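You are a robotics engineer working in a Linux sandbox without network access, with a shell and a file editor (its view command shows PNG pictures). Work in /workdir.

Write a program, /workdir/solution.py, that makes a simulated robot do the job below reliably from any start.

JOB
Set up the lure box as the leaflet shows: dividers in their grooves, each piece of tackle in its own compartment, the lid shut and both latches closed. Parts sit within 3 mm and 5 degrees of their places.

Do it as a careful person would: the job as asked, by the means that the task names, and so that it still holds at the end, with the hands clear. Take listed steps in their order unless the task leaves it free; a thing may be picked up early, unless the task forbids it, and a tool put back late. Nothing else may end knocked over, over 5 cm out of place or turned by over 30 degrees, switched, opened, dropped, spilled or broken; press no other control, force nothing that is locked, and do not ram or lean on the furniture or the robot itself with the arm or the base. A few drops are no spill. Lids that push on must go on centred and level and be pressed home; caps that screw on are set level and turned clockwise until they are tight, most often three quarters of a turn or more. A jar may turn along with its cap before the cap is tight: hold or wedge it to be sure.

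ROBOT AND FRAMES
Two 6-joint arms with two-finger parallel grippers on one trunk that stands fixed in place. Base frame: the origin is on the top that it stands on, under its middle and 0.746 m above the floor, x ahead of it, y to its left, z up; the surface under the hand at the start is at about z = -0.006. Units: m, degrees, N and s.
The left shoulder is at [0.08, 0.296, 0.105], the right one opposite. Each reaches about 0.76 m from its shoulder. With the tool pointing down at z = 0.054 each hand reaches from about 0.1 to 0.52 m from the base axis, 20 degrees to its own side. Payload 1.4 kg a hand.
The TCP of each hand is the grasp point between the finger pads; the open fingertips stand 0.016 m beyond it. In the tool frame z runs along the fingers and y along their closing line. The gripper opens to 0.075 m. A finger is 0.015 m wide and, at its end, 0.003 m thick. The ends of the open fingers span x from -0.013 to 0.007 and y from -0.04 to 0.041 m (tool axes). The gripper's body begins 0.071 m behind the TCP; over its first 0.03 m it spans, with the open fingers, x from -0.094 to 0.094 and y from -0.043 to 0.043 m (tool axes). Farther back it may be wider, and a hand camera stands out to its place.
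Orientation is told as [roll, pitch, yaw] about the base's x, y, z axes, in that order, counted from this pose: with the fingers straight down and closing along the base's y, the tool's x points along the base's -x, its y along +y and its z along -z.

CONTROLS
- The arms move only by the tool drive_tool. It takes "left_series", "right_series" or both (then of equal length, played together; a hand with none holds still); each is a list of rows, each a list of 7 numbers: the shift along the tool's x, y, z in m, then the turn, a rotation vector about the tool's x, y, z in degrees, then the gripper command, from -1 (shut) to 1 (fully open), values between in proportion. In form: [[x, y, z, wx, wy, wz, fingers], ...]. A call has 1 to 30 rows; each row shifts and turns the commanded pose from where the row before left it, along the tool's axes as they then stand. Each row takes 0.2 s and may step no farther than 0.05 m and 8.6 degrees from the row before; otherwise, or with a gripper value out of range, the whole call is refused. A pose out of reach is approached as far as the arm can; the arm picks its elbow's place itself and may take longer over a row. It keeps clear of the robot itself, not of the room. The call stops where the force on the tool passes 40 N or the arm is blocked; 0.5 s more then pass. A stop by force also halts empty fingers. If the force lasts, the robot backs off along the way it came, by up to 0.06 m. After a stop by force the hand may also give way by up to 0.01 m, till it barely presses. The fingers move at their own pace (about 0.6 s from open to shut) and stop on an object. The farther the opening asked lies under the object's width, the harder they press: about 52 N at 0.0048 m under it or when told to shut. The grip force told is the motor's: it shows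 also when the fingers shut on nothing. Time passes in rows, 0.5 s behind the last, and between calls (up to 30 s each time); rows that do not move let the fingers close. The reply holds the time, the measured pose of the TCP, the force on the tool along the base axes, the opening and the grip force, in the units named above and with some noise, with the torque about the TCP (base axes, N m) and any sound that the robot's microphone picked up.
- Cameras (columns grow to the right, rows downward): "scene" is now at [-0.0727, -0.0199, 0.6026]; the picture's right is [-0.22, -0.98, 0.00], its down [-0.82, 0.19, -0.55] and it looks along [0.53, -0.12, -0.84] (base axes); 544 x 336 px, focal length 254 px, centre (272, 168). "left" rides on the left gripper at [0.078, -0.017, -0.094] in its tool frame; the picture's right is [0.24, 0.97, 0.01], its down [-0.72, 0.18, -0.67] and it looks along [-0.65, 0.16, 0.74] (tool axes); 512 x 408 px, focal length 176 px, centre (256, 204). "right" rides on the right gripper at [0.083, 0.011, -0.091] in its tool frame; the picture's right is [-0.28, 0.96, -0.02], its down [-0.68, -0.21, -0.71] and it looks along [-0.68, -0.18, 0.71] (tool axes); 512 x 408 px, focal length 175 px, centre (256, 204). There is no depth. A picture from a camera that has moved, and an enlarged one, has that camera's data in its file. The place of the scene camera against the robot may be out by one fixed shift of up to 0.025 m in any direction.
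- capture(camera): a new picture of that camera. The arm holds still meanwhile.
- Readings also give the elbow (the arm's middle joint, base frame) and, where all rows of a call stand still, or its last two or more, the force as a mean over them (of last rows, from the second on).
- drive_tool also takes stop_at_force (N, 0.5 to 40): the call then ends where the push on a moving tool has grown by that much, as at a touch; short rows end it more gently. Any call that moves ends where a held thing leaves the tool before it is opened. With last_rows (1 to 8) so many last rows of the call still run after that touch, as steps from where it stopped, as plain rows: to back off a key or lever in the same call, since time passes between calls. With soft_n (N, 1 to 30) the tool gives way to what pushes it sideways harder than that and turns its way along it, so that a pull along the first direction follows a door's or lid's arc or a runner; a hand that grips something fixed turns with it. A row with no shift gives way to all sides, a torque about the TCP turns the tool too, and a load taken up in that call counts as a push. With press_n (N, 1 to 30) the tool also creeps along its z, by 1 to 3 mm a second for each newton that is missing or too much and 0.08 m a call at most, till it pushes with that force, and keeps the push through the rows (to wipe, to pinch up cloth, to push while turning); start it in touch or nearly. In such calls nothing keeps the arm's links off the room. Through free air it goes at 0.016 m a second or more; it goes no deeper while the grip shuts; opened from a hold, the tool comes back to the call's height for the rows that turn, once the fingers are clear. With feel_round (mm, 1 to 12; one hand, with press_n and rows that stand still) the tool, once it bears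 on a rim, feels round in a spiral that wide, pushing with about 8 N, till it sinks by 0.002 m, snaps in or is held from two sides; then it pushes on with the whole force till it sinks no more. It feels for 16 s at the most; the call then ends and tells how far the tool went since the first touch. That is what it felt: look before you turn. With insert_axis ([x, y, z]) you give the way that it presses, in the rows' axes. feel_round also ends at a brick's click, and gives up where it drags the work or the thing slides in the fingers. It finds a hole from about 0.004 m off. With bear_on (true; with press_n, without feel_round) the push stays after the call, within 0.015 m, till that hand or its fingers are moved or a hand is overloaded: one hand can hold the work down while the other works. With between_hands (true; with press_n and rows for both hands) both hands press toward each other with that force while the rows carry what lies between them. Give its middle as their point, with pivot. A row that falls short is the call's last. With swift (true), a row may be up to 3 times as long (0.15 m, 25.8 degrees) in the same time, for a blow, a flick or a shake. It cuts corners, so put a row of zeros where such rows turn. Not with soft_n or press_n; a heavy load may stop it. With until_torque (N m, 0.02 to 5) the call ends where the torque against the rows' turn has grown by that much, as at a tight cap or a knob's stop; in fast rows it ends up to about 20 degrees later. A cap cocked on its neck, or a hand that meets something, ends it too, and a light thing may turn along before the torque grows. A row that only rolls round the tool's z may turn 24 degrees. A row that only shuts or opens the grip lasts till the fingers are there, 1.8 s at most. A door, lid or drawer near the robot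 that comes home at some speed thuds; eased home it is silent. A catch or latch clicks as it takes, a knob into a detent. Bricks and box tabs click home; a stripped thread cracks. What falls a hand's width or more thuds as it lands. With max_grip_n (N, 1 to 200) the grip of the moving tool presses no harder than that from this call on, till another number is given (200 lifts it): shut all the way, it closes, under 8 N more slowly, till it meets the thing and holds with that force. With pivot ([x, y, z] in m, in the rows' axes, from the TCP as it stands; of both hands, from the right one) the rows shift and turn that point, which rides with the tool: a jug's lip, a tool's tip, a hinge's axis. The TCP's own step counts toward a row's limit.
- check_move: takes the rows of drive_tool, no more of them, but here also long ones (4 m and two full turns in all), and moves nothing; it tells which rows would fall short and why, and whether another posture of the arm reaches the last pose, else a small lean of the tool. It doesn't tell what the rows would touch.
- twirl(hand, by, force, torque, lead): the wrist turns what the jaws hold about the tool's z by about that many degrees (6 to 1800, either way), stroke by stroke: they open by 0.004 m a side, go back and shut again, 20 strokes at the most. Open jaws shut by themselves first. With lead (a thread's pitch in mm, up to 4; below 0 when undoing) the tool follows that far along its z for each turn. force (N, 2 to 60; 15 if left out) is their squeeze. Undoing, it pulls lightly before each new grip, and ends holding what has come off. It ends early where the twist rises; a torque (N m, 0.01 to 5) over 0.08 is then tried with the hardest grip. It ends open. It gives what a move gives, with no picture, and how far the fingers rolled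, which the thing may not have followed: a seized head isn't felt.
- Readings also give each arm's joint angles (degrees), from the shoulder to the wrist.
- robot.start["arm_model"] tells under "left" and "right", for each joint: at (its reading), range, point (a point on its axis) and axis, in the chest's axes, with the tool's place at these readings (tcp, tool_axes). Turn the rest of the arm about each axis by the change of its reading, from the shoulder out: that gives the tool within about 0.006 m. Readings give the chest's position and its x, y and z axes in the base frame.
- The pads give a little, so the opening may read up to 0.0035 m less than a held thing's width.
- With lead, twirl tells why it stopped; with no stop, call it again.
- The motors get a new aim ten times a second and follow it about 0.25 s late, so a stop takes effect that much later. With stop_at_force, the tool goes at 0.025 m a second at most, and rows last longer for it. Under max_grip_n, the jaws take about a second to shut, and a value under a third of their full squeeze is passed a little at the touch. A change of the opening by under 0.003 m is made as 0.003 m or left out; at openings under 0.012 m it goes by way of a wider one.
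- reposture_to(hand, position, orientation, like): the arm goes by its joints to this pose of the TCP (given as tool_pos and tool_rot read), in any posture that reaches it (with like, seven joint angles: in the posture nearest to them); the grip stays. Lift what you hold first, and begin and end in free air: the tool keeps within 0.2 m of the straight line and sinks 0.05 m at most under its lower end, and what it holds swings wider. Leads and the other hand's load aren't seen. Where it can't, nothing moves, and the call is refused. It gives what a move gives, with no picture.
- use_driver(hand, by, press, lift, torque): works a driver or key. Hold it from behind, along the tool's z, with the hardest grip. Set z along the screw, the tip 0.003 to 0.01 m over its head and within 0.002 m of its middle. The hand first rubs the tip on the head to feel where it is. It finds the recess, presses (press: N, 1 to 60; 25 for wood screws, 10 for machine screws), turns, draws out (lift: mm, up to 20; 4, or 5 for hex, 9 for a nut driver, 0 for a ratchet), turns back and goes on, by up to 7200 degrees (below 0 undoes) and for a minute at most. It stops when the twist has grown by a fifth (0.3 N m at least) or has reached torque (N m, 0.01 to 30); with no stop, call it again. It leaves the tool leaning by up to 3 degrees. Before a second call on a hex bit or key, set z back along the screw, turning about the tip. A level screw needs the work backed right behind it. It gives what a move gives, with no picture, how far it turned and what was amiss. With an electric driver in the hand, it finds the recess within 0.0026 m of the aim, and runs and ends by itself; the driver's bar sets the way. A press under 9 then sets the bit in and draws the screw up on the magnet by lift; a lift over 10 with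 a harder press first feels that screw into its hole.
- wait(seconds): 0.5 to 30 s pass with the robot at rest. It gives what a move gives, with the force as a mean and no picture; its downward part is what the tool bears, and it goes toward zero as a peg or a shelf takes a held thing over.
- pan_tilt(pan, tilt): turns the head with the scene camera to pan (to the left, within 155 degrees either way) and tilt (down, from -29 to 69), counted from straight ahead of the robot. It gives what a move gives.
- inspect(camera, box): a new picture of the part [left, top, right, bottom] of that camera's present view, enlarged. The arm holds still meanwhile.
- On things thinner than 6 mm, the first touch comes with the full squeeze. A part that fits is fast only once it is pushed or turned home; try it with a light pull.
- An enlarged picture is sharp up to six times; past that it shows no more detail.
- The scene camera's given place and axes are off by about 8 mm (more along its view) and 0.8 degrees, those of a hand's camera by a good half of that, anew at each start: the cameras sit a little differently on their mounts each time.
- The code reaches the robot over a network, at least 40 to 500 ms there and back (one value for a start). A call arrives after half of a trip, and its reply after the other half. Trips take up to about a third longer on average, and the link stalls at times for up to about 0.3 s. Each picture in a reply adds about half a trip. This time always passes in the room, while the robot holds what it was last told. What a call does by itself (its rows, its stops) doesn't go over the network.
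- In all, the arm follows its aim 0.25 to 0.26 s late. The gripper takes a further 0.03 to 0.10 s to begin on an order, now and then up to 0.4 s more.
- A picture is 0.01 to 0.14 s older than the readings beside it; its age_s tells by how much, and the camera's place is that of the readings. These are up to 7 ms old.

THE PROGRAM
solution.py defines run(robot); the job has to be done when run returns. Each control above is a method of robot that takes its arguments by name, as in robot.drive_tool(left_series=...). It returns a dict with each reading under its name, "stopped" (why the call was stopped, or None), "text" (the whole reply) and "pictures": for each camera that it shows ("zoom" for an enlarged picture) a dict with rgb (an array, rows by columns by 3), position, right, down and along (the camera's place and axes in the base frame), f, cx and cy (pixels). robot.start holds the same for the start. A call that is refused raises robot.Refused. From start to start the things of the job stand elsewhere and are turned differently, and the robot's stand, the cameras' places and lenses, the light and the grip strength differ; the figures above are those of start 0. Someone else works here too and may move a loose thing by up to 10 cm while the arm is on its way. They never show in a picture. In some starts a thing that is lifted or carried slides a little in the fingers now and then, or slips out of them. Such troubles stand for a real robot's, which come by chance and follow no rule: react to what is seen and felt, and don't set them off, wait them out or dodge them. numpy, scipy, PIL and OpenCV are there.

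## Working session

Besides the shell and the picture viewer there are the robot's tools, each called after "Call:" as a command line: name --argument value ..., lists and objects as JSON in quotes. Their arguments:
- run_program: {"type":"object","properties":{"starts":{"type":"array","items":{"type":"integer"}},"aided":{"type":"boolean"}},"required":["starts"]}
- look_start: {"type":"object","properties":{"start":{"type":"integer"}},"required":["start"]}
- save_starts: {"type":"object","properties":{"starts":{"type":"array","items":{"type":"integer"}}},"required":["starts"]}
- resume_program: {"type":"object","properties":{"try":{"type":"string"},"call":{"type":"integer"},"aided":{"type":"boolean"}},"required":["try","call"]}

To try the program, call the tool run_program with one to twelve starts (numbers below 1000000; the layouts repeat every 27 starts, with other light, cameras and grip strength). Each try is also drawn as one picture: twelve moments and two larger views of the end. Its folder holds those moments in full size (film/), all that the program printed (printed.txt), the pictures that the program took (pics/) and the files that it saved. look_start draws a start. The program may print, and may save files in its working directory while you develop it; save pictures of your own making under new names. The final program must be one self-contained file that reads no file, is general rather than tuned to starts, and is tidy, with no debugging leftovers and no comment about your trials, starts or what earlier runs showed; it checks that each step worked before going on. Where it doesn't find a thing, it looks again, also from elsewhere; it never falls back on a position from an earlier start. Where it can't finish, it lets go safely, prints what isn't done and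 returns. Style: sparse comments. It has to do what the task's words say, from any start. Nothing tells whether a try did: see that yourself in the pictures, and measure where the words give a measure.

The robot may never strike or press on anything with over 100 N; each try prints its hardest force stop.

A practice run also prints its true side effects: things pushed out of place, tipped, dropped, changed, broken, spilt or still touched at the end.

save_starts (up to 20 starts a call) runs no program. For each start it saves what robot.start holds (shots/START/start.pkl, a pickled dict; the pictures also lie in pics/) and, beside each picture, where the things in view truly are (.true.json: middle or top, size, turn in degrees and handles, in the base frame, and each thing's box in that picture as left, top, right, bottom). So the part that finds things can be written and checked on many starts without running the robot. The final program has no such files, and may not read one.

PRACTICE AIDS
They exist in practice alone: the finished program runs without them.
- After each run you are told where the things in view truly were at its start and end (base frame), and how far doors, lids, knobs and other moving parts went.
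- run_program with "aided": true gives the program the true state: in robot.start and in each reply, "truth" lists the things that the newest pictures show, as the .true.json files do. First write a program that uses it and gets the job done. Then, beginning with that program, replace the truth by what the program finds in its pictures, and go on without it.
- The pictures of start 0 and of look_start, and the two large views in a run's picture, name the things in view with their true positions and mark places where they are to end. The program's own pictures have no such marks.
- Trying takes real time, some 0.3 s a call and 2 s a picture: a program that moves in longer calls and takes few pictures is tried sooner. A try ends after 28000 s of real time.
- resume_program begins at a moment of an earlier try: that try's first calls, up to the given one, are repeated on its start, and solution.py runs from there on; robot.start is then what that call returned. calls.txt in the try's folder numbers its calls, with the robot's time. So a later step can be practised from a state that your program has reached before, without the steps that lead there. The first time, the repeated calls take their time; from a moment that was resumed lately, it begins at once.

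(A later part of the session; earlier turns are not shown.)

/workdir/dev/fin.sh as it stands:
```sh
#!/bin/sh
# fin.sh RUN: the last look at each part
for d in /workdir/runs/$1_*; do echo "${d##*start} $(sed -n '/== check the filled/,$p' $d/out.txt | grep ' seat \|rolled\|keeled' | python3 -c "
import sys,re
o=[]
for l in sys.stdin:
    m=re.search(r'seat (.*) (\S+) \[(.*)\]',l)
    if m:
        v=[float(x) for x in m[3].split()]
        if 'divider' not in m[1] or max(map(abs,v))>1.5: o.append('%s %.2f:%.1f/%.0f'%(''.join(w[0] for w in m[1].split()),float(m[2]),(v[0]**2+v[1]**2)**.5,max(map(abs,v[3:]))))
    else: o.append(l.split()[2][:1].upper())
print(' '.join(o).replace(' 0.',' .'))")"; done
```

```bash
cd /workdir; cat dev/p8_job.py
```

```text
# ---------------------------------------------------------------- the job

class Job:
    def __init__(self, robot):
        self.rig = Rig(robot)
        self.scene, self.known, self.arms = Scene(self.rig), self.rig.known, self.rig.arms
        self.overview, self.homes, self.fitted, self.begun = None, {}, {}, set()
        self.held, self.hold, self.origin, self.offset = None, None, None, pose()

    # moving about

    def go(self, arm, goal):
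        """Moves through free air to a tool pose or to joint angles."""
        if arm.adrift:
            self.travel(arm, arm.parked)
            arm.anchor()
        self.travel(arm, goal if np.ndim(goal) == 1 else arm.solve(goal, -1))

    def travel(self, arm, q):
        load = moved(inv(grasp(self.held, pose(), self.hold)), self.held.balls) if self.held and self.hold.arm is arm else None
        for _ in range(6):
            space = self.scene.space(arm, max(arm.width, arm.opening), load, dip=-0.017)
            if space.gaps(arm.q)[0] < 0:
                arm.glide(shifted(arm.T, 0.03 * unit(UP - arm.T[:3, 2])))
            way = None if q is None else space.route(arm.q, q, 0.028) or space.route(arm.q, q, 0.012, arm.trail)
            if way is None:
                break
            stopped = arm.follow(way[1:], 0.04 if load is None else 0.03, rest=3)
            log('go', arm.side, q.round(), len(way), stopped)
            if not stopped:
                arm.trail = (arm.trail + way)[-60:]
                return
            if stopped != BARRED:
                raise Trouble('the %s arm was stopped: %s' % (arm.side, stopped))
        if way is None and q is not None and q is not arm.parked:
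            arm.shunned.append(q)
        raise Trouble('there is no free way for the %s arm' % arm.side)

    def raise_arms(self):
        for arm in self.arms.values():
            T, turn = arm.T, rz(arm.q[0])
            lifts = [arm.solve(pose(T[:3, 3] + 0.05 * UP, turn @ ry(-a) @ turn.T @ T[:3, :3])) for a in (0, 10, 20, 30)]
            arm.follow([q for q in lifts if q is not None][:1] + [np.r_[arm.q[0], RAISED], arm.parked])
        return True

    def park(self, but=None):
        for arm in self.arms.values():
            if arm is not but and np.abs(arm.q - arm.parked).max() > 5:
                self.go(arm, arm.parked)

    def use(self, arm):
        self.park(but=arm)
        if not arm.calibrated:
            self.calibrate(arm)

    # looking about

    def face(self, point, turn=0.0, tilt=58.0):
        return self.rig.turn_head(deg(np.arctan2(point[1], point[0] + 0.16)) + turn, tilt)

    def box_outline(self, scale=1.1):
        return corners(block(self.scene.B, -scale * BOX * [1, 1, 0], scale * BOX))

    def find_box(self):
        """Looks for the box with the head; once it is known, near where it was. Returns the view of it."""
        scene, views, first = self.scene, [], self.overview is None
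        before = scene.B
        self.park()
        for turn in (0, -40, 40, -80, 80) if first else (0, -25, 25):
            views.append(self.rig.turn_head(turn - 15, 52) if first else self.face(before[:3, 3], turn))
            rough = scene.find_box(views, [0.25, 0, 0], 0.9) if first else scene.find_box(views, before[:3, 3], 0.2)
            if rough is None:
                continue
            view = self.face(rough[:3, 3])
            again = scene.find_box([view], rough[:3, 3], 0.35 if first else 0.2)
            T = rough if again is None else again
            self.known.reset_box(T if first or T[:3, 0] @ before[:3, 0] > 0 else T @ pose(R=rz(180)))
            near = self.rig.close_up(view, self.box_outline(1.2))
            if not first:
                self.sight_lid(near)
            if self.known.learn_box(near, scene.bands, 0.02, 0.3) > 0.3:
                view.T = self.known.camera(view)
                return view
            self.known.reset_box(before)
        raise Trouble('the lure box is not to be seen')

    def survey(self):
        scene, views = self.scene, [self.find_box()]
        self.overview = self.rig.close_up(views[0], ring(0.5, 0) + scene.B[:3, 3], 9)
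        views += [self.face(scene.B[:3, 3], 45, 55), self.face(scene.B[:3, 3], 0, 35)]
        if not scene.find_furniture(views):
            scene.find_furniture(views + [self.face(scene.B[:3, 3], -35, 40)])
        self.face(scene.B[:3, 3])
        glances = self.calibrate(self.arms['right'])
        self.overview.T = self.known.camera(self.overview)
        self.locate(scene.tackle + ['rack'], [self.overview])
        for view in glances:
            if scene.rack is None:
                view.T = self.known.camera(view)
                scene.find_rack([view], scene.B[:3, 3], 0.65)
        return True

    def viewpoints(self, arm, points, count, share=0.85):
        """Joint settings from which the hand's camera sees these points."""
        rng, space, mount = np.random.default_rng(0), self.scene.space(arm, OPEN), self.known.hand_camera(arm.side)
        view, middle, found = View(self.rig.lenses[arm.side], arm.T @ mount), points.mean(0), []
        for part in arm.parts()[:6]:
            view.hide(part)
        screens = [lid_block(self.scene.B, self.scene.lid)] * (self.scene.lid > 0) + FRAME
        for room, far in itertools.product((0.035, 0.02), np.maximum(np.linspace(0.14, 0.5, 15000), 0.27)):
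            eye = middle + rng.uniform([-far, -far, far / 2], [far, far, far / 2 + 0.16])
            R = rot(rng.normal(size=3) * [0.45, 0.45, 0]) @ rz(rng.uniform(0, 360)) @ DOWN
            view.T = pose(eye, R @ mount[:3, :3])
            if R[2, 2] < -0.55 and view.shows(view.project(points), 5).mean() >= share:
                q = arm.solve(view.T @ inv(mount), 5)
                if q is not None and not behind(middle[None], eye, screens)[0] and space.clearance(q) > room:
                    found.append(q)
            if len(found) >= (count if far < 0.28 else count / 3):
                break
        return found

    def calibrate(self, arm):
        """Looks at the box from many sides, which tells the errors of the arm's joints and of its camera. Returns the views."""
        options, before, bands = self.viewpoints(arm, self.box_outline(), 60), copy.deepcopy(self.known), self.scene.bands
        glances, views, fits = [], [], []
        for _ in range(min(14, len(options))):
            spread = [min([norm((q - view.q) * [1, 1.5, 1.5, 1, 1, 0.4]) for view in views] or [-norm(q - arm.q)]) for q in options]
            try:
                self.go(arm, options.pop(int(np.argmax(spread))))
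            except Trouble:
                continue
            glances.append(self.rig.wide(arm.side))
            views.append(self.rig.close_up(glances[-1], self.box_outline(1.12 if any(fits) else 1.35)))
            fits.append(self.known.learn_next(views[-1], bands, np.count_nonzero(fits)))
            if np.count_nonzero(fits) == 8:
                break
        log('cal', np.array(fits))
        # A first view that fits the wrong edges spoils the others, so other orders are tried too.
        for first in (2, 4, 6) * any(fit < 0.47 for fit in fits):
            other, again = copy.deepcopy(before), []
            for view in views[first:] + views[:first]:
                again.append(other.learn_next(view, bands, np.count_nonzero(again)))
            log('cal', np.array(again))
            if sum(again) > sum(fits):
                self.known.x, self.known.cov, fits = other.x, other.cov, again
        if np.count_nonzero(fits) < 4:
            if arm.side == 'left':
                self.rig.able.remove(arm)
            raise Trouble('the %s hand gets no good view of the box' % arm.side)
        arm.calibrated = True
        return glances

    def look_over(self):
        """A fine view of the table with the arms out of the way; the last such view while something is held."""
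        if not self.held:
            self.park()
            self.overview = self.rig.close_up(self.face(self.scene.B[:3, 3]), ring(0.5, 0) + self.scene.B[:3, 3], 4)
            self.scene.refresh(self.overview)
        return self.overview

    def look_into_box(self):
        scene, arm = self.scene, self.arms['right']
        self.use(arm)
        points = apply(scene.B, lattice(np.linspace(-0.13, 0.13, 6), [-0.07, 0, 0.07], [0.025]))
        self.go(arm, min(self.viewpoints(arm, points, 40, 1.0) or [arm.q],
                         key=lambda q: norm((arm.tool(q) @ self.known.mount[arm.side])[:3, 3] - scene.B[:3, 3] - 0.27 * UP)))
        wide = self.rig.wide(arm.side)
        if not self.sight_box(wide):
            self.find_box()
            raise Trouble('the box is not where it was')
        return wide

    def look_around(self, centre):
        """Views of the table from the head, then from a hand for what the head has not seen, beginning near centre."""
        yield self.rig.close_up(self.face(centre), ring(0.17, 0) + centre, 2)
        self.park()
        P = lattice(np.arange(-0.05, 0.8, 0.04), np.arange(-1, 0.45, 0.04), [self.scene.z + 0.015])
        box = [block(self.scene.B, BOX * [-1, -1, 0], BOX), lid_block(self.scene.B, self.scene.lid)]
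        P = P[self.scene.open_to(P, 0.015, box) & (norm(P - ARM_BASE['right'], axis=1) < 0.8) & (norm(P - self.scene.B[:3, 3], axis=1) < 0.7)]

        def unseen(view, radius):
            return P[behind(P, view.T[:3, 3], box) | ~view.shows(view.project(P[:, None] + ring(radius, 0, 6))).all(1)]

        for turn in (-45, 40, 0):
            view = self.rig.close_up(self.face(self.scene.B[:3, 3], turn, 60), P, 4)
            yield view
            P = unseen(view, 0.03) if turn else P
        for _ in range(8):
            crowd = (norm(P[:, None] - P, axis=2) < 0.1).sum(1)
            target = P[np.argmax(np.minimum(crowd, 12) * np.exp(-norm(P - centre, axis=1) / 0.25))] if len(P) else centre
            for arm in self.rig.able:
                options = self.viewpoints(arm, ring(0.1, 0) + target, 12)
                if options:
                    self.use(arm)
                    self.go(arm, min(options, key=lambda q: norm((arm.tool(q) @ self.known.mount[arm.side])[:2, 3] - target[:2])))
                    view = self.rig.close_up(self.rig.wide(arm.side), ring(0.25, 0) + target, 4)
                    yield view
                    P = unseen(view, 0.02)
                    break
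            P = P[norm(P - target, axis=1) > 0.05]

    def locate(self, things, views=()):
        """Finds pieces of tackle, or the 'rack', anywhere on the table; first those that might pass for others."""
        scene, missing = self.scene, sorted(things, key=lambda t: getattr(t, 'mark', None) not in ('pink', 'orange'))
        last = scene.rack if missing == ['rack'] else missing[0].T
        for view in itertools.chain(views, self.look_around((scene.B if last is None else last)[:3, 3])):
            missing = [t for t in missing if not (scene.find_rack([view], scene.B[:3, 3], 0.65) if t == 'rack' else
                                                  scene.find_tackle(t, [view], scene.B[:3, 3], 0.8))]
            view.layers.clear()
            if not missing:
                break
        self.face(scene.B[:3, 3])
        return not missing

    def sight_box(self, view, hidden=()):
        """Follows the box, which slides easily."""
        seen, known, bands = view.without(hidden), self.known, self.scene.bands
        known.loosen_box(0.001, 0.4)
        bumped = copy.deepcopy(known)
        bumped.loosen_box(0.006, 2.5)
        before = self.scene.B  #D
        far = bumped.learn_box(seen, bands, 0.015)
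        near = known.learn_box(seen, bands, 0.004, max(0.4, far - 0.04))
        if far > 0.4 and near <= max(0.4, far - 0.04):
            known.x, known.cov = bumped.x, bumped.cov
        log('box', view.camera, near, far, local(before, self.scene.B))
        view.T = seen.T
        return max(near, far) > 0.4

    def sight_lid(self, view):
        """Tells a shut lid from an open one by the edges that fit better."""
        opened, shut = (self.known.learn_box(view, bands, 0.015, np.inf) for bands in (box_bands, shut_box_bands))
        log('lid', opened, shut)
        self.scene.lid = 0.0 if shut > opened else LID_OPEN

    # taking and placing

    def take(self, thing, hold):
        """Closes the fingers on the thing, unless a closer look shows it in its place. Returns whether they did."""
        arm = hold.arm
        self.use(arm)
        arm.opening = opening = min(OPEN, thing.width + (thing.slack if thing.seat is None else thing.play))
        self.go(arm, shifted(grasp(thing, self.scene.where(thing), hold), hold.out))
        thing.failed += (hold,)
        G, share = self.aim_at(thing, hold), 0.85
        if thing.done:
            return False
        if thing.T is not None:
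            arm.glide(shifted(G, 0.6 * hold.out), rest=3)
            G, share = self.aim_at(thing, hold), 0.5
        stopped, thing.looks = arm.glide(shifted(G, share * hold.out), G, step=0.008), 0
        miss = np.inf if stopped or apart(arm.T, G) > 0.009 else arm.settle(G, 0.001, 3)
        if miss < 0.005:
            arm.set_fingers(0, thing.squeeze)
        log('gripped', stopped, miss, arm.width * 1000, self.rig.reply[arm.side + '_wrist_force'])
        if not arm.has(thing):
            arm.set_fingers(opening)
            arm.glide(shifted(G, hold.out))
            arm.adrift |= miss > 0.005
            raise Trouble('the fingers did not get hold of the %s' % thing.name)
        self.offset, thing.failed = offset_in(arm.T, G), ()
        return True

    def aim_at(self, thing, hold):
        """Returns the tool's pose for the hold after a look at the thing, provided that the hold still suits it."""
        before, boxed = self.scene.where(thing), thing.seat is not None
        self.sight(thing, hold.arm)
        T = self.scene.where(thing)
        again = rated(thing, T, hold, grip_space(self.scene, thing, hold.arm, boxed), boxed)
        log('take', thing.name, hold.merit, hold.arm.side, hold[2:6], again and again.merit, 'moved', local(before, T), check(self, thing, T))
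        if apart(before, T) > 0.015:
            thing.failed = thing.failed[:-1]
        if not thing.done and (again is None or again.merit < min(hold.merit - 2, 6) or apart(before, T) > 0.015):
            raise Trouble('the %s is not where it was' % thing.name)
        return grasp(thing, T, hold)

    def sight(self, thing, arm):
        """Measures a thing below the hand."""
        scene, T, wide = self.scene, self.scene.where(thing), self.rig.wide(arm.side)
        if thing.slot is not None:
            scene.refresh(wide)
            if not scene.sight_rack([wide]):
                self.locate(['rack'], [wide])
                raise Trouble('the dividers are not where they were')
            return
        if isinstance(thing, Handle):
            if not self.sight_box(wide):
                self.find_box()
            return
        if thing.seat is not None:
            self.sight_box(wide)
< truncated lines 294-441 >
...* UP), step=0.004)
                log('home', gap(P, arm.T)[:3] @ self.scene.B[:3, :3] * 1000, self.rig.reply[arm.side + '_wrist_force'])
                if stopped or gap(P, arm.T)[2] < 0.0018:
                    break
            arm.glide(P, step=0.003)
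        else:
            arm.settle(shifted(P, 0.0015 * UP), 0.0007, 6)
            log('near', gap(P, arm.T)[:3] @ self.scene.B[:3, :3] * 1000)
            for _ in range(3):
                if gap(P, arm.T)[2] > 0.0007:
                    arm.settle(P, 0, 1)
        log('set', gap(P, arm.T)[:3] @ self.scene.B[:3, :3] * 1000)
        self.let_go(thing, hold)
        thing.seat = thing.place
        self.sight(thing, arm)

    def set_in(self, thing, hold):
        """Lowers the held thing into its place in the box."""
        scene, arm, gripped = self.scene, hold.arm, self.offset
        nudges = [[0.0012 * s * (not y), y * s] for y in (0.002, 0, 0.004, 0.0065) for s in (1, -1)] * isinstance(thing, Divider)
        for nudge in [[0, 0], [0, 0]] + nudges:
            if norm(gap(arm.T, shifted(grasp(thing, scene.B @ thing.place, hold), hold.out))[:3]) > 0.012:
                self.bring(thing, hold, scene.B @ thing.place)
            if self.sight_held(thing, hold, True):
                P = self.tool_for(thing, hold, scene.B @ pose([*nudge, 0]) @ thing.place)
                if self.lower(arm, P) and arm.has(thing):
                    return self.leave(thing, hold, P)
                arm.glide(shifted(P, hold.out), rest=2)
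                self.keep(thing, arm)
                self.offset = gripped if nudges and apart(gripped, self.offset) < 0.01 else self.offset
        if not nudges:
            self.put_aside(thing, hold)
        raise Trouble('the %s does not go into its place' % thing.name)

    def move_on(self, thing, legs, stop):
        """Takes the thing to its place in the box, or to a stop on the table."""
        _, first, last = legs[0]
        if self.held is not thing:
            if not self.take(thing, first):
                return
            if stop is None and thing in self.scene.tackle and thing.seat is not None and apart(thing.seat, thing.place) < 0.012:
                P = self.tool_for(thing, first, self.scene.B @ thing.place)
                first.arm.glide(shifted(P, 0.004 * UP), step=0.004)
                return self.leave(thing, first, P)
            self.lift(thing, first)
        if stop is None:
            self.set_in(thing, last)
        else:
            self.set_down(thing, last, stop)

    def ends(self, thing):
        """The holds on a thing where it is, and those at its place."""
        scene = self.scene
        firsts = [self.hold] if self.held is thing else holds(scene, thing, scene.where(thing), thing.seat is not None)
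        return firsts, holds(scene, thing, scene.B @ thing.place, True)

    def slide(self, body, goals, worth, spared=None):
        """Slides the box or the rack over the table, first clearing its way. Returns whether a slide was to be had."""
        scene, view = self.scene, self.look_over()
        movable = [t for t in scene.tackle if t is not spared and t.T is not None and top(holds(scene, t, t.T, False)) > 3]
        plan = best_slide(scene, body, goals, worth, view, movable)
        if plan is None:
            log('NO SLIDE', body)
            return False
        log('SLIDE', body, plan.merit, local(scene.pose_of(body), plan.goal), plan.hold[2:6], plan.hold.merit, [t.name for t in plan.in_the_way])
        self.homes.setdefault(body, scene.pose_of(body))
        lane = [around(moved(T, OUTLINES[body])) for T in between(scene.pose_of(body), plan.goal, 4)]
        for thing in plan.in_the_way:
            _, legs, stop = stopover(scene, thing, *self.ends(thing), scene.free_spots(view, lane))
            if not legs:
                raise Trouble('the %s is in the way of the %s' % (thing.name, body))
            self.move_on(thing, legs, stop)
        handle, hold, arm = plan.handle, plan.hold, plan.hold.arm
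        self.take(handle, hold)
        grip = inv(scene.pose_of(body)) @ grasp(handle, scene.where(handle), hold)
        arm.glide(*[T @ grip for T in between(scene.pose_of(body), plan.goal, 12)[1:]], step=0.005, rest=2)
        log('slid', local(plan.goal @ grip, arm.T), self.rig.reply[arm.side + '_wrist_force'])
        T = arm.T @ inv(grip)
        T = pose([*T[:2, 3], scene.z], rz(yaw_of(T)))
        if body == 'box':
            self.known.move_box(T)
            self.known.loosen_box(0.005, 3)
            self.rig.able = list(self.arms.values())
        else:
            scene.rack = T
        self.let_go(handle, hold)
        self.sight(handle, arm)
        log('after', local(plan.goal, scene.pose_of(body)))
        return True

    def begin(self, stroke, styles, opening, skip):
        """Brings an arm to the start of a stroke. Returns the arm and the stroke's poses."""
        found = strokes(self.scene, stroke, styles, opening, skip)
        if not found:
            raise Trouble('no arm reaches it')
        _, arm, style = found[0]
        log('stroke', stroke.__name__, found[0].merit, arm.side, style)
        self.use(arm)
        arm.opening = opening
        for _ in range(3):
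            self.go(arm, stroke(self.scene.B, *style)[0])
            if not self.sight_box(self.rig.wide(arm.side)):
                self.find_box()
            poses = stroke(self.scene.B, *style)
            if norm(gap(arm.T, poses[0])[:3]) < 0.012:
                return arm, poses
        raise Trouble('the box does not stay put')

    # the steps

    def fit_divider(self, groove):
        scene, d = self.scene, self.fitted.get(groove)
        if d is None or d.slot is not None:
            if scene.rack is None and not self.locate(['rack']):
                raise Trouble('the dividers are not to be seen')
            place = pose([*groove, FLOOR])
            lasts = holds(scene, Divider(0), scene.B @ place, True)
            d = max(scene.racked, key=lambda d: top(pairs(d, holds(scene, d, scene.where(d), False), lasts)))
            self.fitted[groove], d.place = d, place
        return self.stow(d)

    def stow(self, thing):
        """Brings a thing one step nearer to its place. Returns whether it is there."""
        scene = self.scene
        self.begun.add(thing)
        if thing.done:
            return True
        if self.held is not thing and scene.where(thing) is None and not self.recover(thing):
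            raise Trouble('the %s is not to be seen' % thing.name)
        firsts, lasts = self.ends(thing)
        legs, stop = pairs(thing, firsts, lasts), None
        merit = top(legs)
        log('plan', thing.name, top(firsts), top(lasts), merit)
        if merit < 5 and thing in scene.tackle and firsts and lasts:
            before, spots = thing.T, scene.free_spots(self.look_over())
            if thing.T is not before:
                return False
            staged = stopover(scene, thing, firsts, lasts, spots)
            log('stopover', staged[0], staged[1] and staged[2][:3, 3])
            if staged[0] > merit + 2:
                merit, legs, stop = staged
        if merit < (2 if thing.slot is None else 6) and not self.held and self.make_room(thing, firsts, lasts, merit):
            return False
        if not legs:
            raise Trouble('the %s is out of reach' % thing.name)
        self.move_on(thing, legs, stop)
        return thing.done

    def make_room(self, thing, firsts, lasts, merit):
        """Slides the rack or the box so that the thing and its place come within reach."""
        scene = self.scene
        if thing.slot is not None:
            bodies = ['rack', 'box'] if top(firsts) < top([hold for hold in lasts if hold.arm.side == 'right']) else ['box', 'rack']

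            def ease(there):
                lasts = holds(there, thing, there.B @ thing.place, True)
                return np.mean([max(-2, top(lasts and pairs(d, holds(there, d, there.where(d), False, styles_of(lasts, 20)), lasts)))
                                for d in {scene.racked[0], scene.racked[-1]}])
        else:
            bodies, boxed, bare = ['box', 'rack'], thing.seat is not None, scene.supposing('rack', None)
            asides = [(shifted(scene.B, way), 1) for way in ring(0.06, 0, 8)] + [(shifted(scene.B, [9, 9, 0]), 3)]
            styles = list(itertools.product(self.rig.able, TILTS[:3], [0], [0]) if boxed else dict.fromkeys(
                style for T, count in asides for style in styles_of(holds(bare.supposing('box', T), thing, scene.where(thing), False), count)))

            def ease(there):
                found = {hold.arm: hold.merit for hold in reversed(styles and holds(there, thing, there.where(thing), boxed, styles))}
                return max([min(first, top(holds(there, thing, there.B @ thing.place, True, [(arm, tilt, 0, 0) for tilt in TILTS[:3]])))
                            for arm, first in found.items()], default=-np.inf)

        def worth(there, least=max(merit, ease(scene) - 2, 0) + 3):
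            gained = ease(there)
            return gained if gained > least else -np.inf

        return any(self.slide(body, poses_around(scene.pose_of(body), 0.15, 0.025, range(-45, 46, 15)), worth, thing) for body in bodies)

    def put_back(self, body):
        """Slides the box or the rack back to about where it stood; the box so that its latches can be reached."""
        scene, worth = self.scene, latch_room if body == 'box' else lambda there: 10
        home = self.homes.get(body, scene.pose_of(body))

        def near(T, shift, turn):
            return norm(gap(T, home)[:2]) < shift and abs(gap(T, home)[5]) < rad(turn)

        back = near(scene.pose_of(body), 0.04, 23)
        if back and worth(scene) > 2:
            return True
        goals = [(cost, T) for cost, T in poses_around(home, 0.028, 0.014, (-16, 0, 16)) if near(T, 0.032, 20)]
        if self.slide(body, goals, worth):
            return False
        if not back:
            raise Trouble('the way back is not free')
        return True

    def check_seats(self, things):
        """Looks at these things in the box once more."""
        wide = self.look_into_box()
        for thing in things:
            thing.looks = 0
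            thing.done = self.sight_seat(thing, wide, 0.0022) > thing.fair and thing.done
        return True

    def shut_lid(self):
        scene = self.scene
        arm, poses = self.begin(lid_stroke, lid_styles(), CAGE, ['lid', *LATCHES])
        arm.glide(*poses[1:], step=0.008, rest=5)
        view = self.rig.wide(arm.side)
        self.known.loosen_box(0.004, 1.5)
        self.sight_lid(view)
        if scene.lid or not self.sight_box(view):
            self.find_box()
        return scene.lid == 0

    def close_latch(self, x, presses):
        scene = self.scene
        if scene.latches[x] > 14:
            arm, poses = self.begin(latch_stroke, latch_styles(x), 0, ['lid', x])
            arm.glide(poses[1], step=0.006)
            arm.settle(poses[1], 0.001, 2)
            arm.glide(*poses[2:], step=0.004)
        else:
            arm, poses = self.begin(pinch_stroke, pinch_styles(x), PINCH, ['lid', x])
            self.pinch(arm, *poses, next(presses))
        wide = self.rig.wide(arm.side)
        if not self.sight_box(wide):
            wide = self.find_box()
        near = self.rig.close_up(wide, [[*apply(scene.B, [x, -0.098, 0.035]), 0.04]])
        return scene.sight_latch(x, near) and scene.latches[x] < 4

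    def pinch(self, arm, above, on_lid, press):
        """Bears on the lid with one finger, so that the box stays put, and snaps the latch home with the other."""
        out = gap(on_lid, above)[:3]
        arm.glide(shifted(on_lid, 0.17 * out), step=0.005)
        arm.settle(shifted(on_lid, 0.11 * out), 0.001, 2)
        stopped = arm.press(on_lid, bearing(self.scene.B, on_lid), -press * UP)
        log('press', press, local(on_lid, arm.T), self.rig.reply[arm.side + '_wrist_force'])
        self.rig.sounds.clear()
        for opening in [] if stopped else np.arange(PINCH - 0.008, 0.02, -0.004):
            arm.set_fingers(opening, 45)
            log('pinch', arm.width, self.rig.reply[arm.side + '_grip_force'], self.rig.reply[arm.side + '_wrist_force'])
            if any('click' in sound for sound in self.rig.sounds):
                break
        here = arm.T
        arm.press(here, UP, np.zeros(3))
        arm.glide(shifted(here, out - 0.003 * self.scene.B[:3, 1]), step=0.005)

    def persist(self, step, *arguments):
        """Repeats a step till it reports success. It gives up sooner where the same trouble keeps coming."""
        troubles = ['it does not come right']
        for _ in range(18):
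            try:
                if step(*arguments):
                    return
            except Trouble as trouble:
                log('TROUBLE', trouble)
                troubles.append(str(trouble))
                if troubles[-9:] == troubles[-1:] * 9:
                    break
        raise Trouble(troubles[-1])

    def can_do_without(self, step):
        """Whether the job goes on after this step has failed, as nothing is missing from the box for it."""
        return step in (self.stow, self.check_seats, self.put_back) and all(
            t.seat is not None and norm(gap(t.seat, t.place)[:3]) < 0.02 for t in self.begun)

    def withdraw(self):
        """Returns what is still held to where it was taken from, or else to a bare place, and moves the hands clear."""
        if self.held:
            T, spots = self.origin, self.scene.free_spots(self.overview)[0]
            self.origin = pose(min(spots, key=lambda p: norm(p - T[:3, 3]), default=T[:3, 3]), T[:3, :3])
            self.set_down(self.held, self.hold, T)
        self.park()
        return True

    def checking(self, what, things):
        yield 'check ' + what, self.check_seats, things
        for thing in things:
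            if thing.seat is not None and not thing.done:
                yield 'set the %s straight' % thing.name, self.stow, thing

    def tidying(self):
        yield 'put the box back', self.put_back, 'box'
        yield 'put the divider block back', self.put_back, 'rack'

    def steps(self):
        yield 'raise the arms', self.raise_arms
        yield 'find the box and the parts', self.survey
        for k, groove in enumerate(GROOVES, 1):
            yield 'fit divider %d' % k, self.fit_divider, groove
        yield from self.checking('the dividers', self.scene.dividers)
        for thing in self.scene.tackle:
            yield 'stow the ' + thing.name, self.stow, thing
        yield from self.tidying()
        yield from self.checking('the filled box', self.scene.dividers + self.scene.tackle)
        yield from self.tidying()
        yield 'shut the lid', self.shut_lid
        for side, x in zip(('left', 'right'), LATCHES):
            yield 'close the %s latch' % side, self.close_latch, x, itertools.chain((18, 25), itertools.repeat(31))
```

```bash
cd /workdir; sed -n 292,445p dev/p8_job.py
```

```text
        if thing.seat is not None:
            self.sight_box(wide)
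            if self.sight_seat(thing, wide) <= thing.fair:
                thing.seat = None
                raise Trouble('the %s is not where it was' % thing.name)
            return
        scene.refresh(wide, but=thing)
        near = self.rig.close_up(wide, moved(T, thing.balls + [0, 0, 0, 0.02]))
        seen, quality = scene.fit_lying(thing, [near], T)
        log('sight', quality)
        if quality < thing.good and (scene.find_tackle(thing, [near], T[:3, 3], 0.04, quality) or
                                     scene.find_tackle(thing, [wide], T[:3, 3], 0.15, quality + 0.1)):
            return
        if quality > thing.fair:
            thing.T = scene.fit_depth(thing, near, seen, quality)
        else:
            self.locate([thing])
            raise Trouble('the %s is not where it was' % thing.name)

    def lift(self, thing, hold):
        G = grasp(thing, self.scene.where(thing), hold)
        self.held, self.hold, self.origin = thing, hold, self.scene.where(thing)
        thing.T = thing.seat = thing.slot = None
        hold.arm.glide(shifted(G, hold.out))
        self.keep(thing, hold.arm)

    def keep(self, thing, arm):
        """Makes sure that the thing is still in the hand."""
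        if arm.width < 0.0006:
            log('LOST', thing.name, arm.width, self.rig.reply['text'][-300:])
            self.held = None
            raise Trouble('the %s slipped from the fingers' % thing.name)

    def put_aside(self, thing, hold):
        """Sets the held thing down on the table, to be taken anew."""
        scene, boxed = self.scene, self.scene.in_box(self.origin)
        _, legs, stop = stopover(scene, thing, *self.ends(thing), scene.free_spots(self.overview)) if boxed else (0, [[hold]], self.origin)
        if legs:
            self.set_down(thing, legs[0][-1], stop)

    def recover(self, thing):
        """Looks for a thing that has got lost, in the box and then on the table. Returns whether it was found."""
        wide, scene, thing.seat = self.look_into_box(), self.scene, thing.place
        if thing in scene.tackle:
            thing.seat = inv(scene.B) @ scene.find_in_box(thing, self.rig.close_up(wide, self.box_outline(1), 4))
        if self.sight_seat(thing, wide) > thing.good:
            return True
        thing.seat, thing.done = None, False
        if thing in scene.tackle and not self.locate([thing]):
            # It may have been taken for another piece.
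            loose = [t for t in scene.tackle if t.seat is None]
            for t in loose:
                t.T = None
            self.locate([thing], [self.look_over()])
            self.locate(loose, [self.overview])
        return thing.T is not None

    def bring(self, thing, hold, T):
        """Carries the held thing to just above the pose T."""
        try:
            self.go(hold.arm, shifted(grasp(thing, T, hold), hold.out))
        finally:
            self.keep(thing, hold.arm)

    def sight_held(self, thing, hold, over_box):
        """Measures how the thing sits in the fingers, and the box if it is below. Returns False if the box has gone."""
        arm, G = hold.arm, grasp(thing, pose(), hold)
        before = arm.T @ self.offset @ inv(G)
        near, load = moved(before, thing.balls + [0, 0, 0, 0.015]), [thing.solid(before)]
        wide = self.rig.wide(arm.side)
        if over_box and not self.sight_box(wide, load):
            self.find_box()
            return False
        views = [self.rig.close_up(wide, near)]
        if over_box:
            views.append(self.rig.close_up(self.rig.wide('scene'), np.vstack([near[:, :3], self.box_outline()]), 2))
            if not self.sight_box(views[1], load):
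                views.pop()
        T, quality = self.scene.fit_held(thing, views, before, arm.T @ pose(PAD))
        log('held', quality, local(before, T), check(self, thing, T))
        if quality > thing.fair:
            self.offset = inv(arm.T) @ T @ G
        if thing in self.scene.tackle and abs(rotvec(self.offset[:3, :3])[1]) > rad(9):
            turned = min((hold._replace(tilt=tilt) for tilt in TILTS), key=lambda h: norm(gap(arm.T, grasp(thing, T, h))[3:]))
            if turned.tilt != hold.tilt:
                self.hold, self.offset = turned, inv(arm.T) @ grasp(thing, T, turned)
                raise Trouble('the %s has turned in the fingers' % thing.name)
        return True

    def sight_seat(self, thing, wide, within=0.0017):
        """Measures a thing in the box; looks at it that agree are averaged. Returns how well its outline fits."""
        scene, before = self.scene, self.scene.where(thing)
        near = self.rig.close_up(wide, moved(before, thing.balls + [0, 0, 0, 0.015]))
        if isinstance(thing, Divider):
            T, quality = scene.outline(thing, [near], before, [0.001, 0.0005, 0.002, 0.01, 0.01, 0.02])
        else:
            T, quality = scene.fit_lying(thing, [near], before)
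        log('seat', thing.name, quality, local(scene.B @ thing.place, T), check(self, thing, T))
        if quality > thing.fair:
            thing.looks = min(thing.looks, 2) * (apart(before, T) < 0.0045) + 1
            thing.seat = inv(scene.B) @ nudged(before, gap(before, T) / thing.looks)
            miss = gap(thing.place, thing.seat)
            thing.done = norm(miss[:2]) < within and miss[2] < 0.004 and norm(miss[3:]) < rad(3)
        return quality

    def let_go(self, thing, hold, slack=0.007):
        arm, self.held = hold.arm, None
        arm.set_fingers(thing.width + slack)
        arm.glide(shifted(arm.T, 0.8 * hold.out), rest=2)

    def tool_for(self, thing, hold, T):
        """The tool's pose that has the held thing at T."""
        return grasp(thing, T, hold) @ inv(self.offset)

    def set_down(self, thing, hold, T):
        self.bring(thing, hold, T)
        self.sight_held(thing, hold, False)
        arm, P, G = hold.arm, self.tool_for(thing, hold, T), grasp(thing, T, hold)
        q = arm.solve(P, 0)
        if q is None or min(grip_space(self.scene, thing, arm, False).gaps(q)) < 0.002:
            P = pose(apply(P, PAD) + 0.015 * norm(gap(P, G)[3:]) * UP, G[:3, :3]) @ pose(-PAD)
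        if arm.glide(shifted(P, 0.01 * UP), shifted(P, -0.0015 * UP), step=0.005, rest=3) or gap(P, arm.T)[2] > 0.007:
            arm.glide(shifted(P, hold.out))
            self.scene.avoided.append(drum(T, 0.01, 0, 0.01))
            raise Trouble('the %s does not come down onto the table' % thing.name)
        if gap(P, arm.T)[2] > 0.002:
            arm.settle(P, 0.002, 1)
        self.let_go(thing, hold, thing.slack)
        thing.T = T

    def lower(self, arm, P):
        """Comes down to just above the pose P. Returns whether nothing was in the way."""
        arm.settle(shifted(P, 0.044 * UP), 0.0006, 6)
        log('hover', gap(P, arm.T)[:3] @ self.scene.B[:3, :3] * 1000)
        for height, step in ((0.031, 0.004), (0.014, 0.006), (0.003, 0.004)):
            goal = shifted(P, height * UP)
            stopped = arm.glide(goal, step=step)
            log('down', height, stopped, gap(goal, arm.T)[:3] @ self.scene.B[:3, :3] * 1000, self.rig.reply[arm.side + '_wrist_force'])
            if not stopped and 0.003 < gap(goal, arm.T)[2] < 0.006:
                arm.settle(goal, 0.002, 1)
            if stopped or gap(goal, arm.T)[2] > 0.0035:
                return False
        return True

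    def leave(self, thing, hold, P):
        """Sets the thing on the box's floor at the tool pose P, lets go and checks how it sits."""
        arm = hold.arm
        if isinstance(thing, Divider):
            for depth in (0.006, 0.012, 0.02):
                stopped = arm.glide(shifted(P, -depth * UP), step=0.004)
                log('home', gap(P, arm.T)[:3] @ self.scene.B[:3, :3] * 1000, self.rig.reply[arm.side + '_wrist_force'])
                if stopped or gap(P, arm.T)[2] < 0.0018:
                    break
            arm.glide(P, step=0.003)
```

```bash
cd /workdir; grep -n -E "==|TROUBLE|SLIDE|FAILED|plan |stopover|take " runs/059_start472/out.txt | cut -c1-170 | awk 'NR>1' | tail -80; sh dev/fin.sh 059_start472
```

```text
2:2 9 == find the box and the parts
36:83 128 == fit divider 1
37:83 128 plan divider 12.698 14.000 15.368
40:86 136 take divider 12.698 right (0, 0, 0, 270) 12.824 moved [ 1.8 -4.  -0.   0.   0.   0.1] 
59:120 184 == fit divider 2
60:120 184 plan divider 12.158 14.000 14.744
63:122 193 take divider 12.158 right (10, 0, 0, 270) 12.158 moved [ 0.1 -2.2  0.   0.   0.  -0.4] 
77:149 235 == fit divider 3
78:149 235 plan divider 11.255 14.000 13.566
81:152 244 take divider 11.255 right (20, 0, 0, 270) 11.340 moved [-0.4  0.7  0.   0.   0.  -0.2] 
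95:175 280 == fit divider 4
96:175 280 plan divider -inf 14.000 -inf
98:182 286 SLIDE rack 7.448 [  0.   0.   0.   0.   0. -30.] (-22, 0, 0, 0) 10.175 []
108:184 298 take rack 10.175 right (-22, 0, 0, 0) 8.340 moved [ 1.5 -2.2  0.   0.   0.  -0.5] 
115:192 322 plan divider 9.704 14.000 11.984
130:194 332 take divider 9.704 right (-30, 0, 0, 90) 9.704 moved [-1.4  0.8  0.   0.   0.   0.1] 
144:219 379 == fit divider 5
145:219 379 plan divider 9.220 13.760 11.433
148:221 385 take divider 9.220 right (-36, 0, 0, 90) 9.220 moved [-1.8  1.3  0.   0.   0.  -0.1] 
162:245 423 == fit divider 6
163:245 423 plan divider 8.590 13.760 -inf
167:252 429 SLIDE rack 9.000 [  0.   0.   0.   0.   0. -15.] (-30, 0, 0, 0) 8.150 []
176:254 439 take rack 8.150 right (-30, 0, 0, 0) 4.751 moved [ 3.1 -2.2  0.   0.   0.  -0.8] 
177:254 439 TROUBLE the rack is not where it was
178:254 439 plan divider 8.630 13.760 -inf
180:261 452 SLIDE rack 8.900 [  0.   0.   0.   0.   0. -15.] (-36, 0, 0, 0) 7.376 []
189:263 462 take rack 7.376 right (-36, 0, 0, 0) 6.677 moved [1.1 0.5 0.  0.  0.  0. ] 
197:273 488 plan divider 9.220 13.760 11.433
206:275 499 take divider 9.220 right (-36, 0, 0, 90) 9.220 moved [-2.  -1.3  0.   0.   0.   0.1] 
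220:300 544 == check the dividers
229:308 551 == stow the red bobber
230:308 551 plan red bobber -inf 8.382 -inf
234:315 563 SLIDE box 6.653 [-1.6 24.9  0.   0.   0.  15. ] (0, 0, 0, 0) 17.080 []
237:317 575 take box 17.080 right (0, 0, 0, 0) 14.000 moved [ 0.5 -0.3  0.   0.   0.  -0.1] 
242:325 589 plan red bobber 10.340 8.382 -inf
244:332 596 stopover 10.758 [ 0.44  -0.3   -0.003]
253:335 603 take red bobber 10.340 right (-22, 20, 0, 285) 10.340 moved [-4.3 -0.9  0.2  0.   0.   0. ] 
261:338 609 take red bobber 10.340 right (-22, 20, 0, 285) 10.340 moved [3.  0.1 0.  0.  0.  0. ] 
265:350 642 plan red bobber 14.000 8.382 10.575
268:353 648 take red bobber 13.550 right (-15, 0, 0, 0) 13.550 moved [ 2.1 -0.5  0.   0.   0.   0. ] 
270:356 651 take red bobber 13.550 right (-15, 0, 0, 0) 13.550 moved [0.1 0.3 0.  0.  0.  0. ] 
284:379 686 == stow the split shot tub
285:379 686 plan split shot tub 14.000 13.550 16.260
308:393 710 TROUBLE the split shot tub is not where it was
309:393 710 plan split shot tub 14.000 12.050 14.610
319:407 725 TROUBLE the split shot tub is not where it was
320:407 725 plan split shot tub 14.000 12.050 14.610
330:421 741 TROUBLE the split shot tub is not where it was
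331:421 741 plan split shot tub 14.000 12.050 14.610
349:435 756 TROUBLE the split shot tub is not where it was
350:435 756 plan split shot tub 14.000 12.050 14.610
368:449 774 TROUBLE the split shot tub is not where it was
369:449 774 plan split shot tub 14.000 12.050 14.460
392:463 797 TROUBLE the split shot tub is not where it was
393:463 797 plan split shot tub 14.000 10.550 12.810
403:477 813 TROUBLE the split shot tub is not where it was
404:477 813 plan split shot tub 14.000 10.550 12.810
414:491 828 TROUBLE the split shot tub is not where it was
415:491 828 plan split shot tub 14.000 10.550 12.810
433:505 844 TROUBLE the split shot tub is not where it was
434:505 844 FAILED stow the split shot tub the split shot tub is not where it was
435:505 844 == let go
436:505 844 == put the box back
437:505 844 == put the divider block back
440:511 846 SLIDE rack 9.800 [ 8.1 -5.  -0.1  0.   0.  45.3] (-36, 0, 0, 0) 7.239 []
443:513 855 take rack 7.239 right (-36, 0, 0, 0) None moved [ 6.8  0.5  0.   0.   0.  -0.6] 
444:513 855 TROUBLE the rack is not where it was
448:520 864 SLIDE rack 8.860 [ 27.6 -15.3  -0.1   0.    0.   45.9] (-36, 0, 0, 0) 7.220 []
453:522 874 take rack 7.220 right (-36, 0, 0, 0) 5.120 moved [-4.4 -0.9  0.   0.   0.  -0.3] 
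454:522 874 TROUBLE the rack is not where it was
458:529 883 SLIDE rack 8.200 [ 32.2 -14.   -0.1   0.    0.   62.2] (-36, 0, 0, 0) 8.019 []
467:531 897 take rack 8.019 right (-36, 0, 0, 0) 7.429 moved [0.9 0.  0.  0.  0.  0. ] 
478:542 929 == move the hands clear
472_* sed: can't read /workdir/runs/059_start472_*/out.txt: No such file or directory
```

```bash
cd /workdir; grep -n -E "split shot|swivel" runs/059_start472/out.txt | cut -c1-150 | awk '{k=$1; sub(/^[0-9]+:/,"",k); key=k" "$3" "$4" "$5" "$6" "$7" "$8" "$9; if (key!=p) print; p=key}' | head -70; sed -n 284,310p runs/059_start472/out.txt | cut -c1-150
```

```text
24:60 95 found split shot tub [ 0.086 -0.486 -0.003] 0.000 0.668 0.314
31:71 114 found swivel tub [ 0.166 -0.384 -0.003] 0.000 0.912 0.721
165:252 429 found swivel tub [ 0.169 -0.377 -0.003] 0.000 0.509 0.725
166:252 429 refresh swivel tub True 0.418 0.007
232:315 563 found swivel tub [ 0.169 -0.377 -0.003] 0.000 0.511 0.727
233:315 563 refresh swivel tub True 0.418 0.007
284:379 686 == stow the split shot tub
285:379 686 plan split shot tub 14.000 13.550 16.260
297:382 692 found split shot tub [ 0.096 -0.487 -0.003] 0.000 0.634 0.166
298:382 692 found split shot tub [ 0.09  -0.486 -0.003] 0.000 0.619 0.069
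300:382 692 found split shot tub [ 0.096 -0.486 -0.003] 0.000 0.644 0.138
301:386 699 found split shot tub [ 0.096 -0.464 -0.003] 0.000 0.759 0.082
305:391 707 found split shot tub [ 0.087 -0.482 -0.003] 0.000 0.747 0.331
308:393 710 TROUBLE the split shot tub is not where it was
309:393 710 plan split shot tub 14.000 12.050 14.610
312:400 716 found split shot tub [ 0.096 -0.482 -0.003] 0.000 0.649 0.216
313:400 716 found split shot tub [ 0.098 -0.473 -0.003] 0.000 0.632 0.072
316:405 723 found split shot tub [ 0.087 -0.482 -0.003] 0.000 0.747 0.305
319:407 725 TROUBLE the split shot tub is not where it was
320:407 725 plan split shot tub 14.000 12.050 14.610
323:414 732 found split shot tub [ 0.101 -0.46  -0.003] 0.000 0.730 0.107
327:419 738 found split shot tub [ 0.087 -0.482 -0.003] 0.000 0.742 0.330
330:421 741 TROUBLE the split shot tub is not where it was
331:421 741 plan split shot tub 14.000 12.050 14.610
336:424 745 found split shot tub [ 0.098 -0.468 -0.003] 0.000 0.505 0.050
339:424 745 found split shot tub [ 0.103 -0.471 -0.003] 0.000 0.558 0.039
342:428 748 found split shot tub [ 0.095 -0.466 -0.003] 0.000 0.766 0.116
346:433 754 found split shot tub [ 0.086 -0.482 -0.003] 0.000 0.681 0.341
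349:435 756 TROUBLE the split shot tub is not where it was
350:435 756 plan split shot tub 14.000 12.050 14.610
355:438 761 found split shot tub [ 0.098 -0.48  -0.003] 0.000 0.742 0.128
358:438 761 found split shot tub [ 0.093 -0.465 -0.003] 0.000 0.775 0.049
359:438 761 found split shot tub [ 0.094 -0.482 -0.003] 0.000 0.579 0.164
360:438 761 found split shot tub [ 0.093 -0.465 -0.003] 0.000 0.775 0.050
361:442 764 found split shot tub [ 0.111 -0.465 -0.003] 0.000 0.697 0.200
365:447 771 found split shot tub [ 0.087 -0.482 -0.003] 0.000 0.735 0.320
368:449 774 TROUBLE the split shot tub is not where it was
369:449 774 plan split shot tub 14.000 12.050 14.460
381:452 779 found split shot tub [ 0.095 -0.486 -0.003] 0.000 0.659 0.157
384:452 779 found split shot tub [ 0.095 -0.483 -0.003] 0.000 0.651 0.087
385:456 786 found split shot tub [ 0.098 -0.463 -0.003] 0.000 0.667 0.089
386:456 786 found split shot tub [ 0.101 -0.478 -0.003] 0.000 0.646 0.162
387:456 786 found split shot tub [ 0.112 -0.47  -0.003] 0.000 0.543 0.216
389:461 794 found split shot tub [ 0.088 -0.482 -0.003] 0.000 0.743 0.311
392:463 797 TROUBLE the split shot tub is not where it was
393:463 797 plan split shot tub 14.000 10.550 12.810
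396:470 804 found split shot tub [ 0.096 -0.482 -0.003] 0.000 0.651 0.241
397:470 804 found split shot tub [ 0.101 -0.477 -0.003] 0.000 0.589 0.173
400:475 810 found split shot tub [ 0.088 -0.481 -0.003] 0.000 0.758 0.267
403:477 813 TROUBLE the split shot tub is not where it was
404:477 813 plan split shot tub 14.000 10.550 12.810
407:484 819 found split shot tub [ 0.104 -0.458 -0.003] 0.000 0.738 0.132
408:484 819 found split shot tub [ 0.101 -0.462 -0.003] 0.000 0.739 0.073
411:489 825 found split shot tub [ 0.087 -0.482 -0.003] 0.000 0.751 0.303
414:491 828 TROUBLE the split shot tub is not where it was
415:491 828 plan split shot tub 14.000 10.550 12.810
420:494 832 found split shot tub [ 0.107 -0.482 -0.003] 0.000 0.504 0.113
423:494 832 found split shot tub [ 0.099 -0.469 -0.003] 0.000 0.541 0.054
426:498 835 found split shot tub [ 0.095 -0.466 -0.003] 0.000 0.770 0.118
430:503 841 found split shot tub [ 0.087 -0.482 -0.003] 0.000 0.727 0.324
433:505 844 TROUBLE the split shot tub is not where it was
434:505 844 FAILED stow the split shot tub the split shot tub is not where it was
438:511 846 found swivel tub [ 0.169 -0.376 -0.003] 0.000 0.541 0.743
439:511 846 refresh swivel tub True 0.418 0.008
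379 686 == stow the split shot tub
379 686 plan split shot tub 14.000 13.550 16.260
380 692 go right [-85. -19. 130.  67. -14. -84.] 10 None
381 692 rolled 0.640 0.097 0.093 64.950
381 692 found yellow bobber [ 0.176 -0.759  0.005] 14.232 0.744 0.640
381 692 refresh yellow bobber True 0.961 0.005
381 692 keeled 0.109 0.073 -98.000
381 692 found blue crankbait [ 0.363 -0.837 -0.003] -37.283 0.931 0.073
381 692 keeled 0.109 0.073 -98.001
381 692 found blue crankbait [ 0.363 -0.836 -0.003] -37.331 0.931 0.073
381 692 keeled 0.109 0.073 -98.001
381 692 found blue crankbait [ 0.363 -0.836 -0.003] -37.331 0.931 0.073
382 692 sight 0.085
382 692 found split shot tub [ 0.096 -0.487 -0.003] 0.000 0.634 0.166
382 692 found split shot tub [ 0.09  -0.486 -0.003] 0.000 0.619 0.069
382 692 found split shot tub [ 0.09  -0.486 -0.003] 0.000 0.620 0.069
382 692 found split shot tub [ 0.096 -0.486 -0.003] 0.000 0.644 0.138
386 699 found split shot tub [ 0.096 -0.464 -0.003] 0.000 0.759 0.082
386 699 found split shot tub [ 0.096 -0.464 -0.003] 0.000 0.760 0.082
386 699 found split shot tub [ 0.096 -0.464 -0.003] 0.000 0.760 0.082
387 705 go right [-125.    0.   65.   75.    0.    0.] 2 None
391 707 found split shot tub [ 0.087 -0.482 -0.003] 0.000 0.747 0.331
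391 707 found split shot tub [ 0.087 -0.482 -0.003] 0.000 0.747 0.330
391 707 found split shot tub [ 0.087 -0.482 -0.003] 0.000 0.747 0.330
393 710 TROUBLE the split shot tub is not where it was
393 710 plan split shot tub 14.000 12.050 14.610
394 714 go right [-81. -18. 129.  71.  16.  99.] 2 None
```

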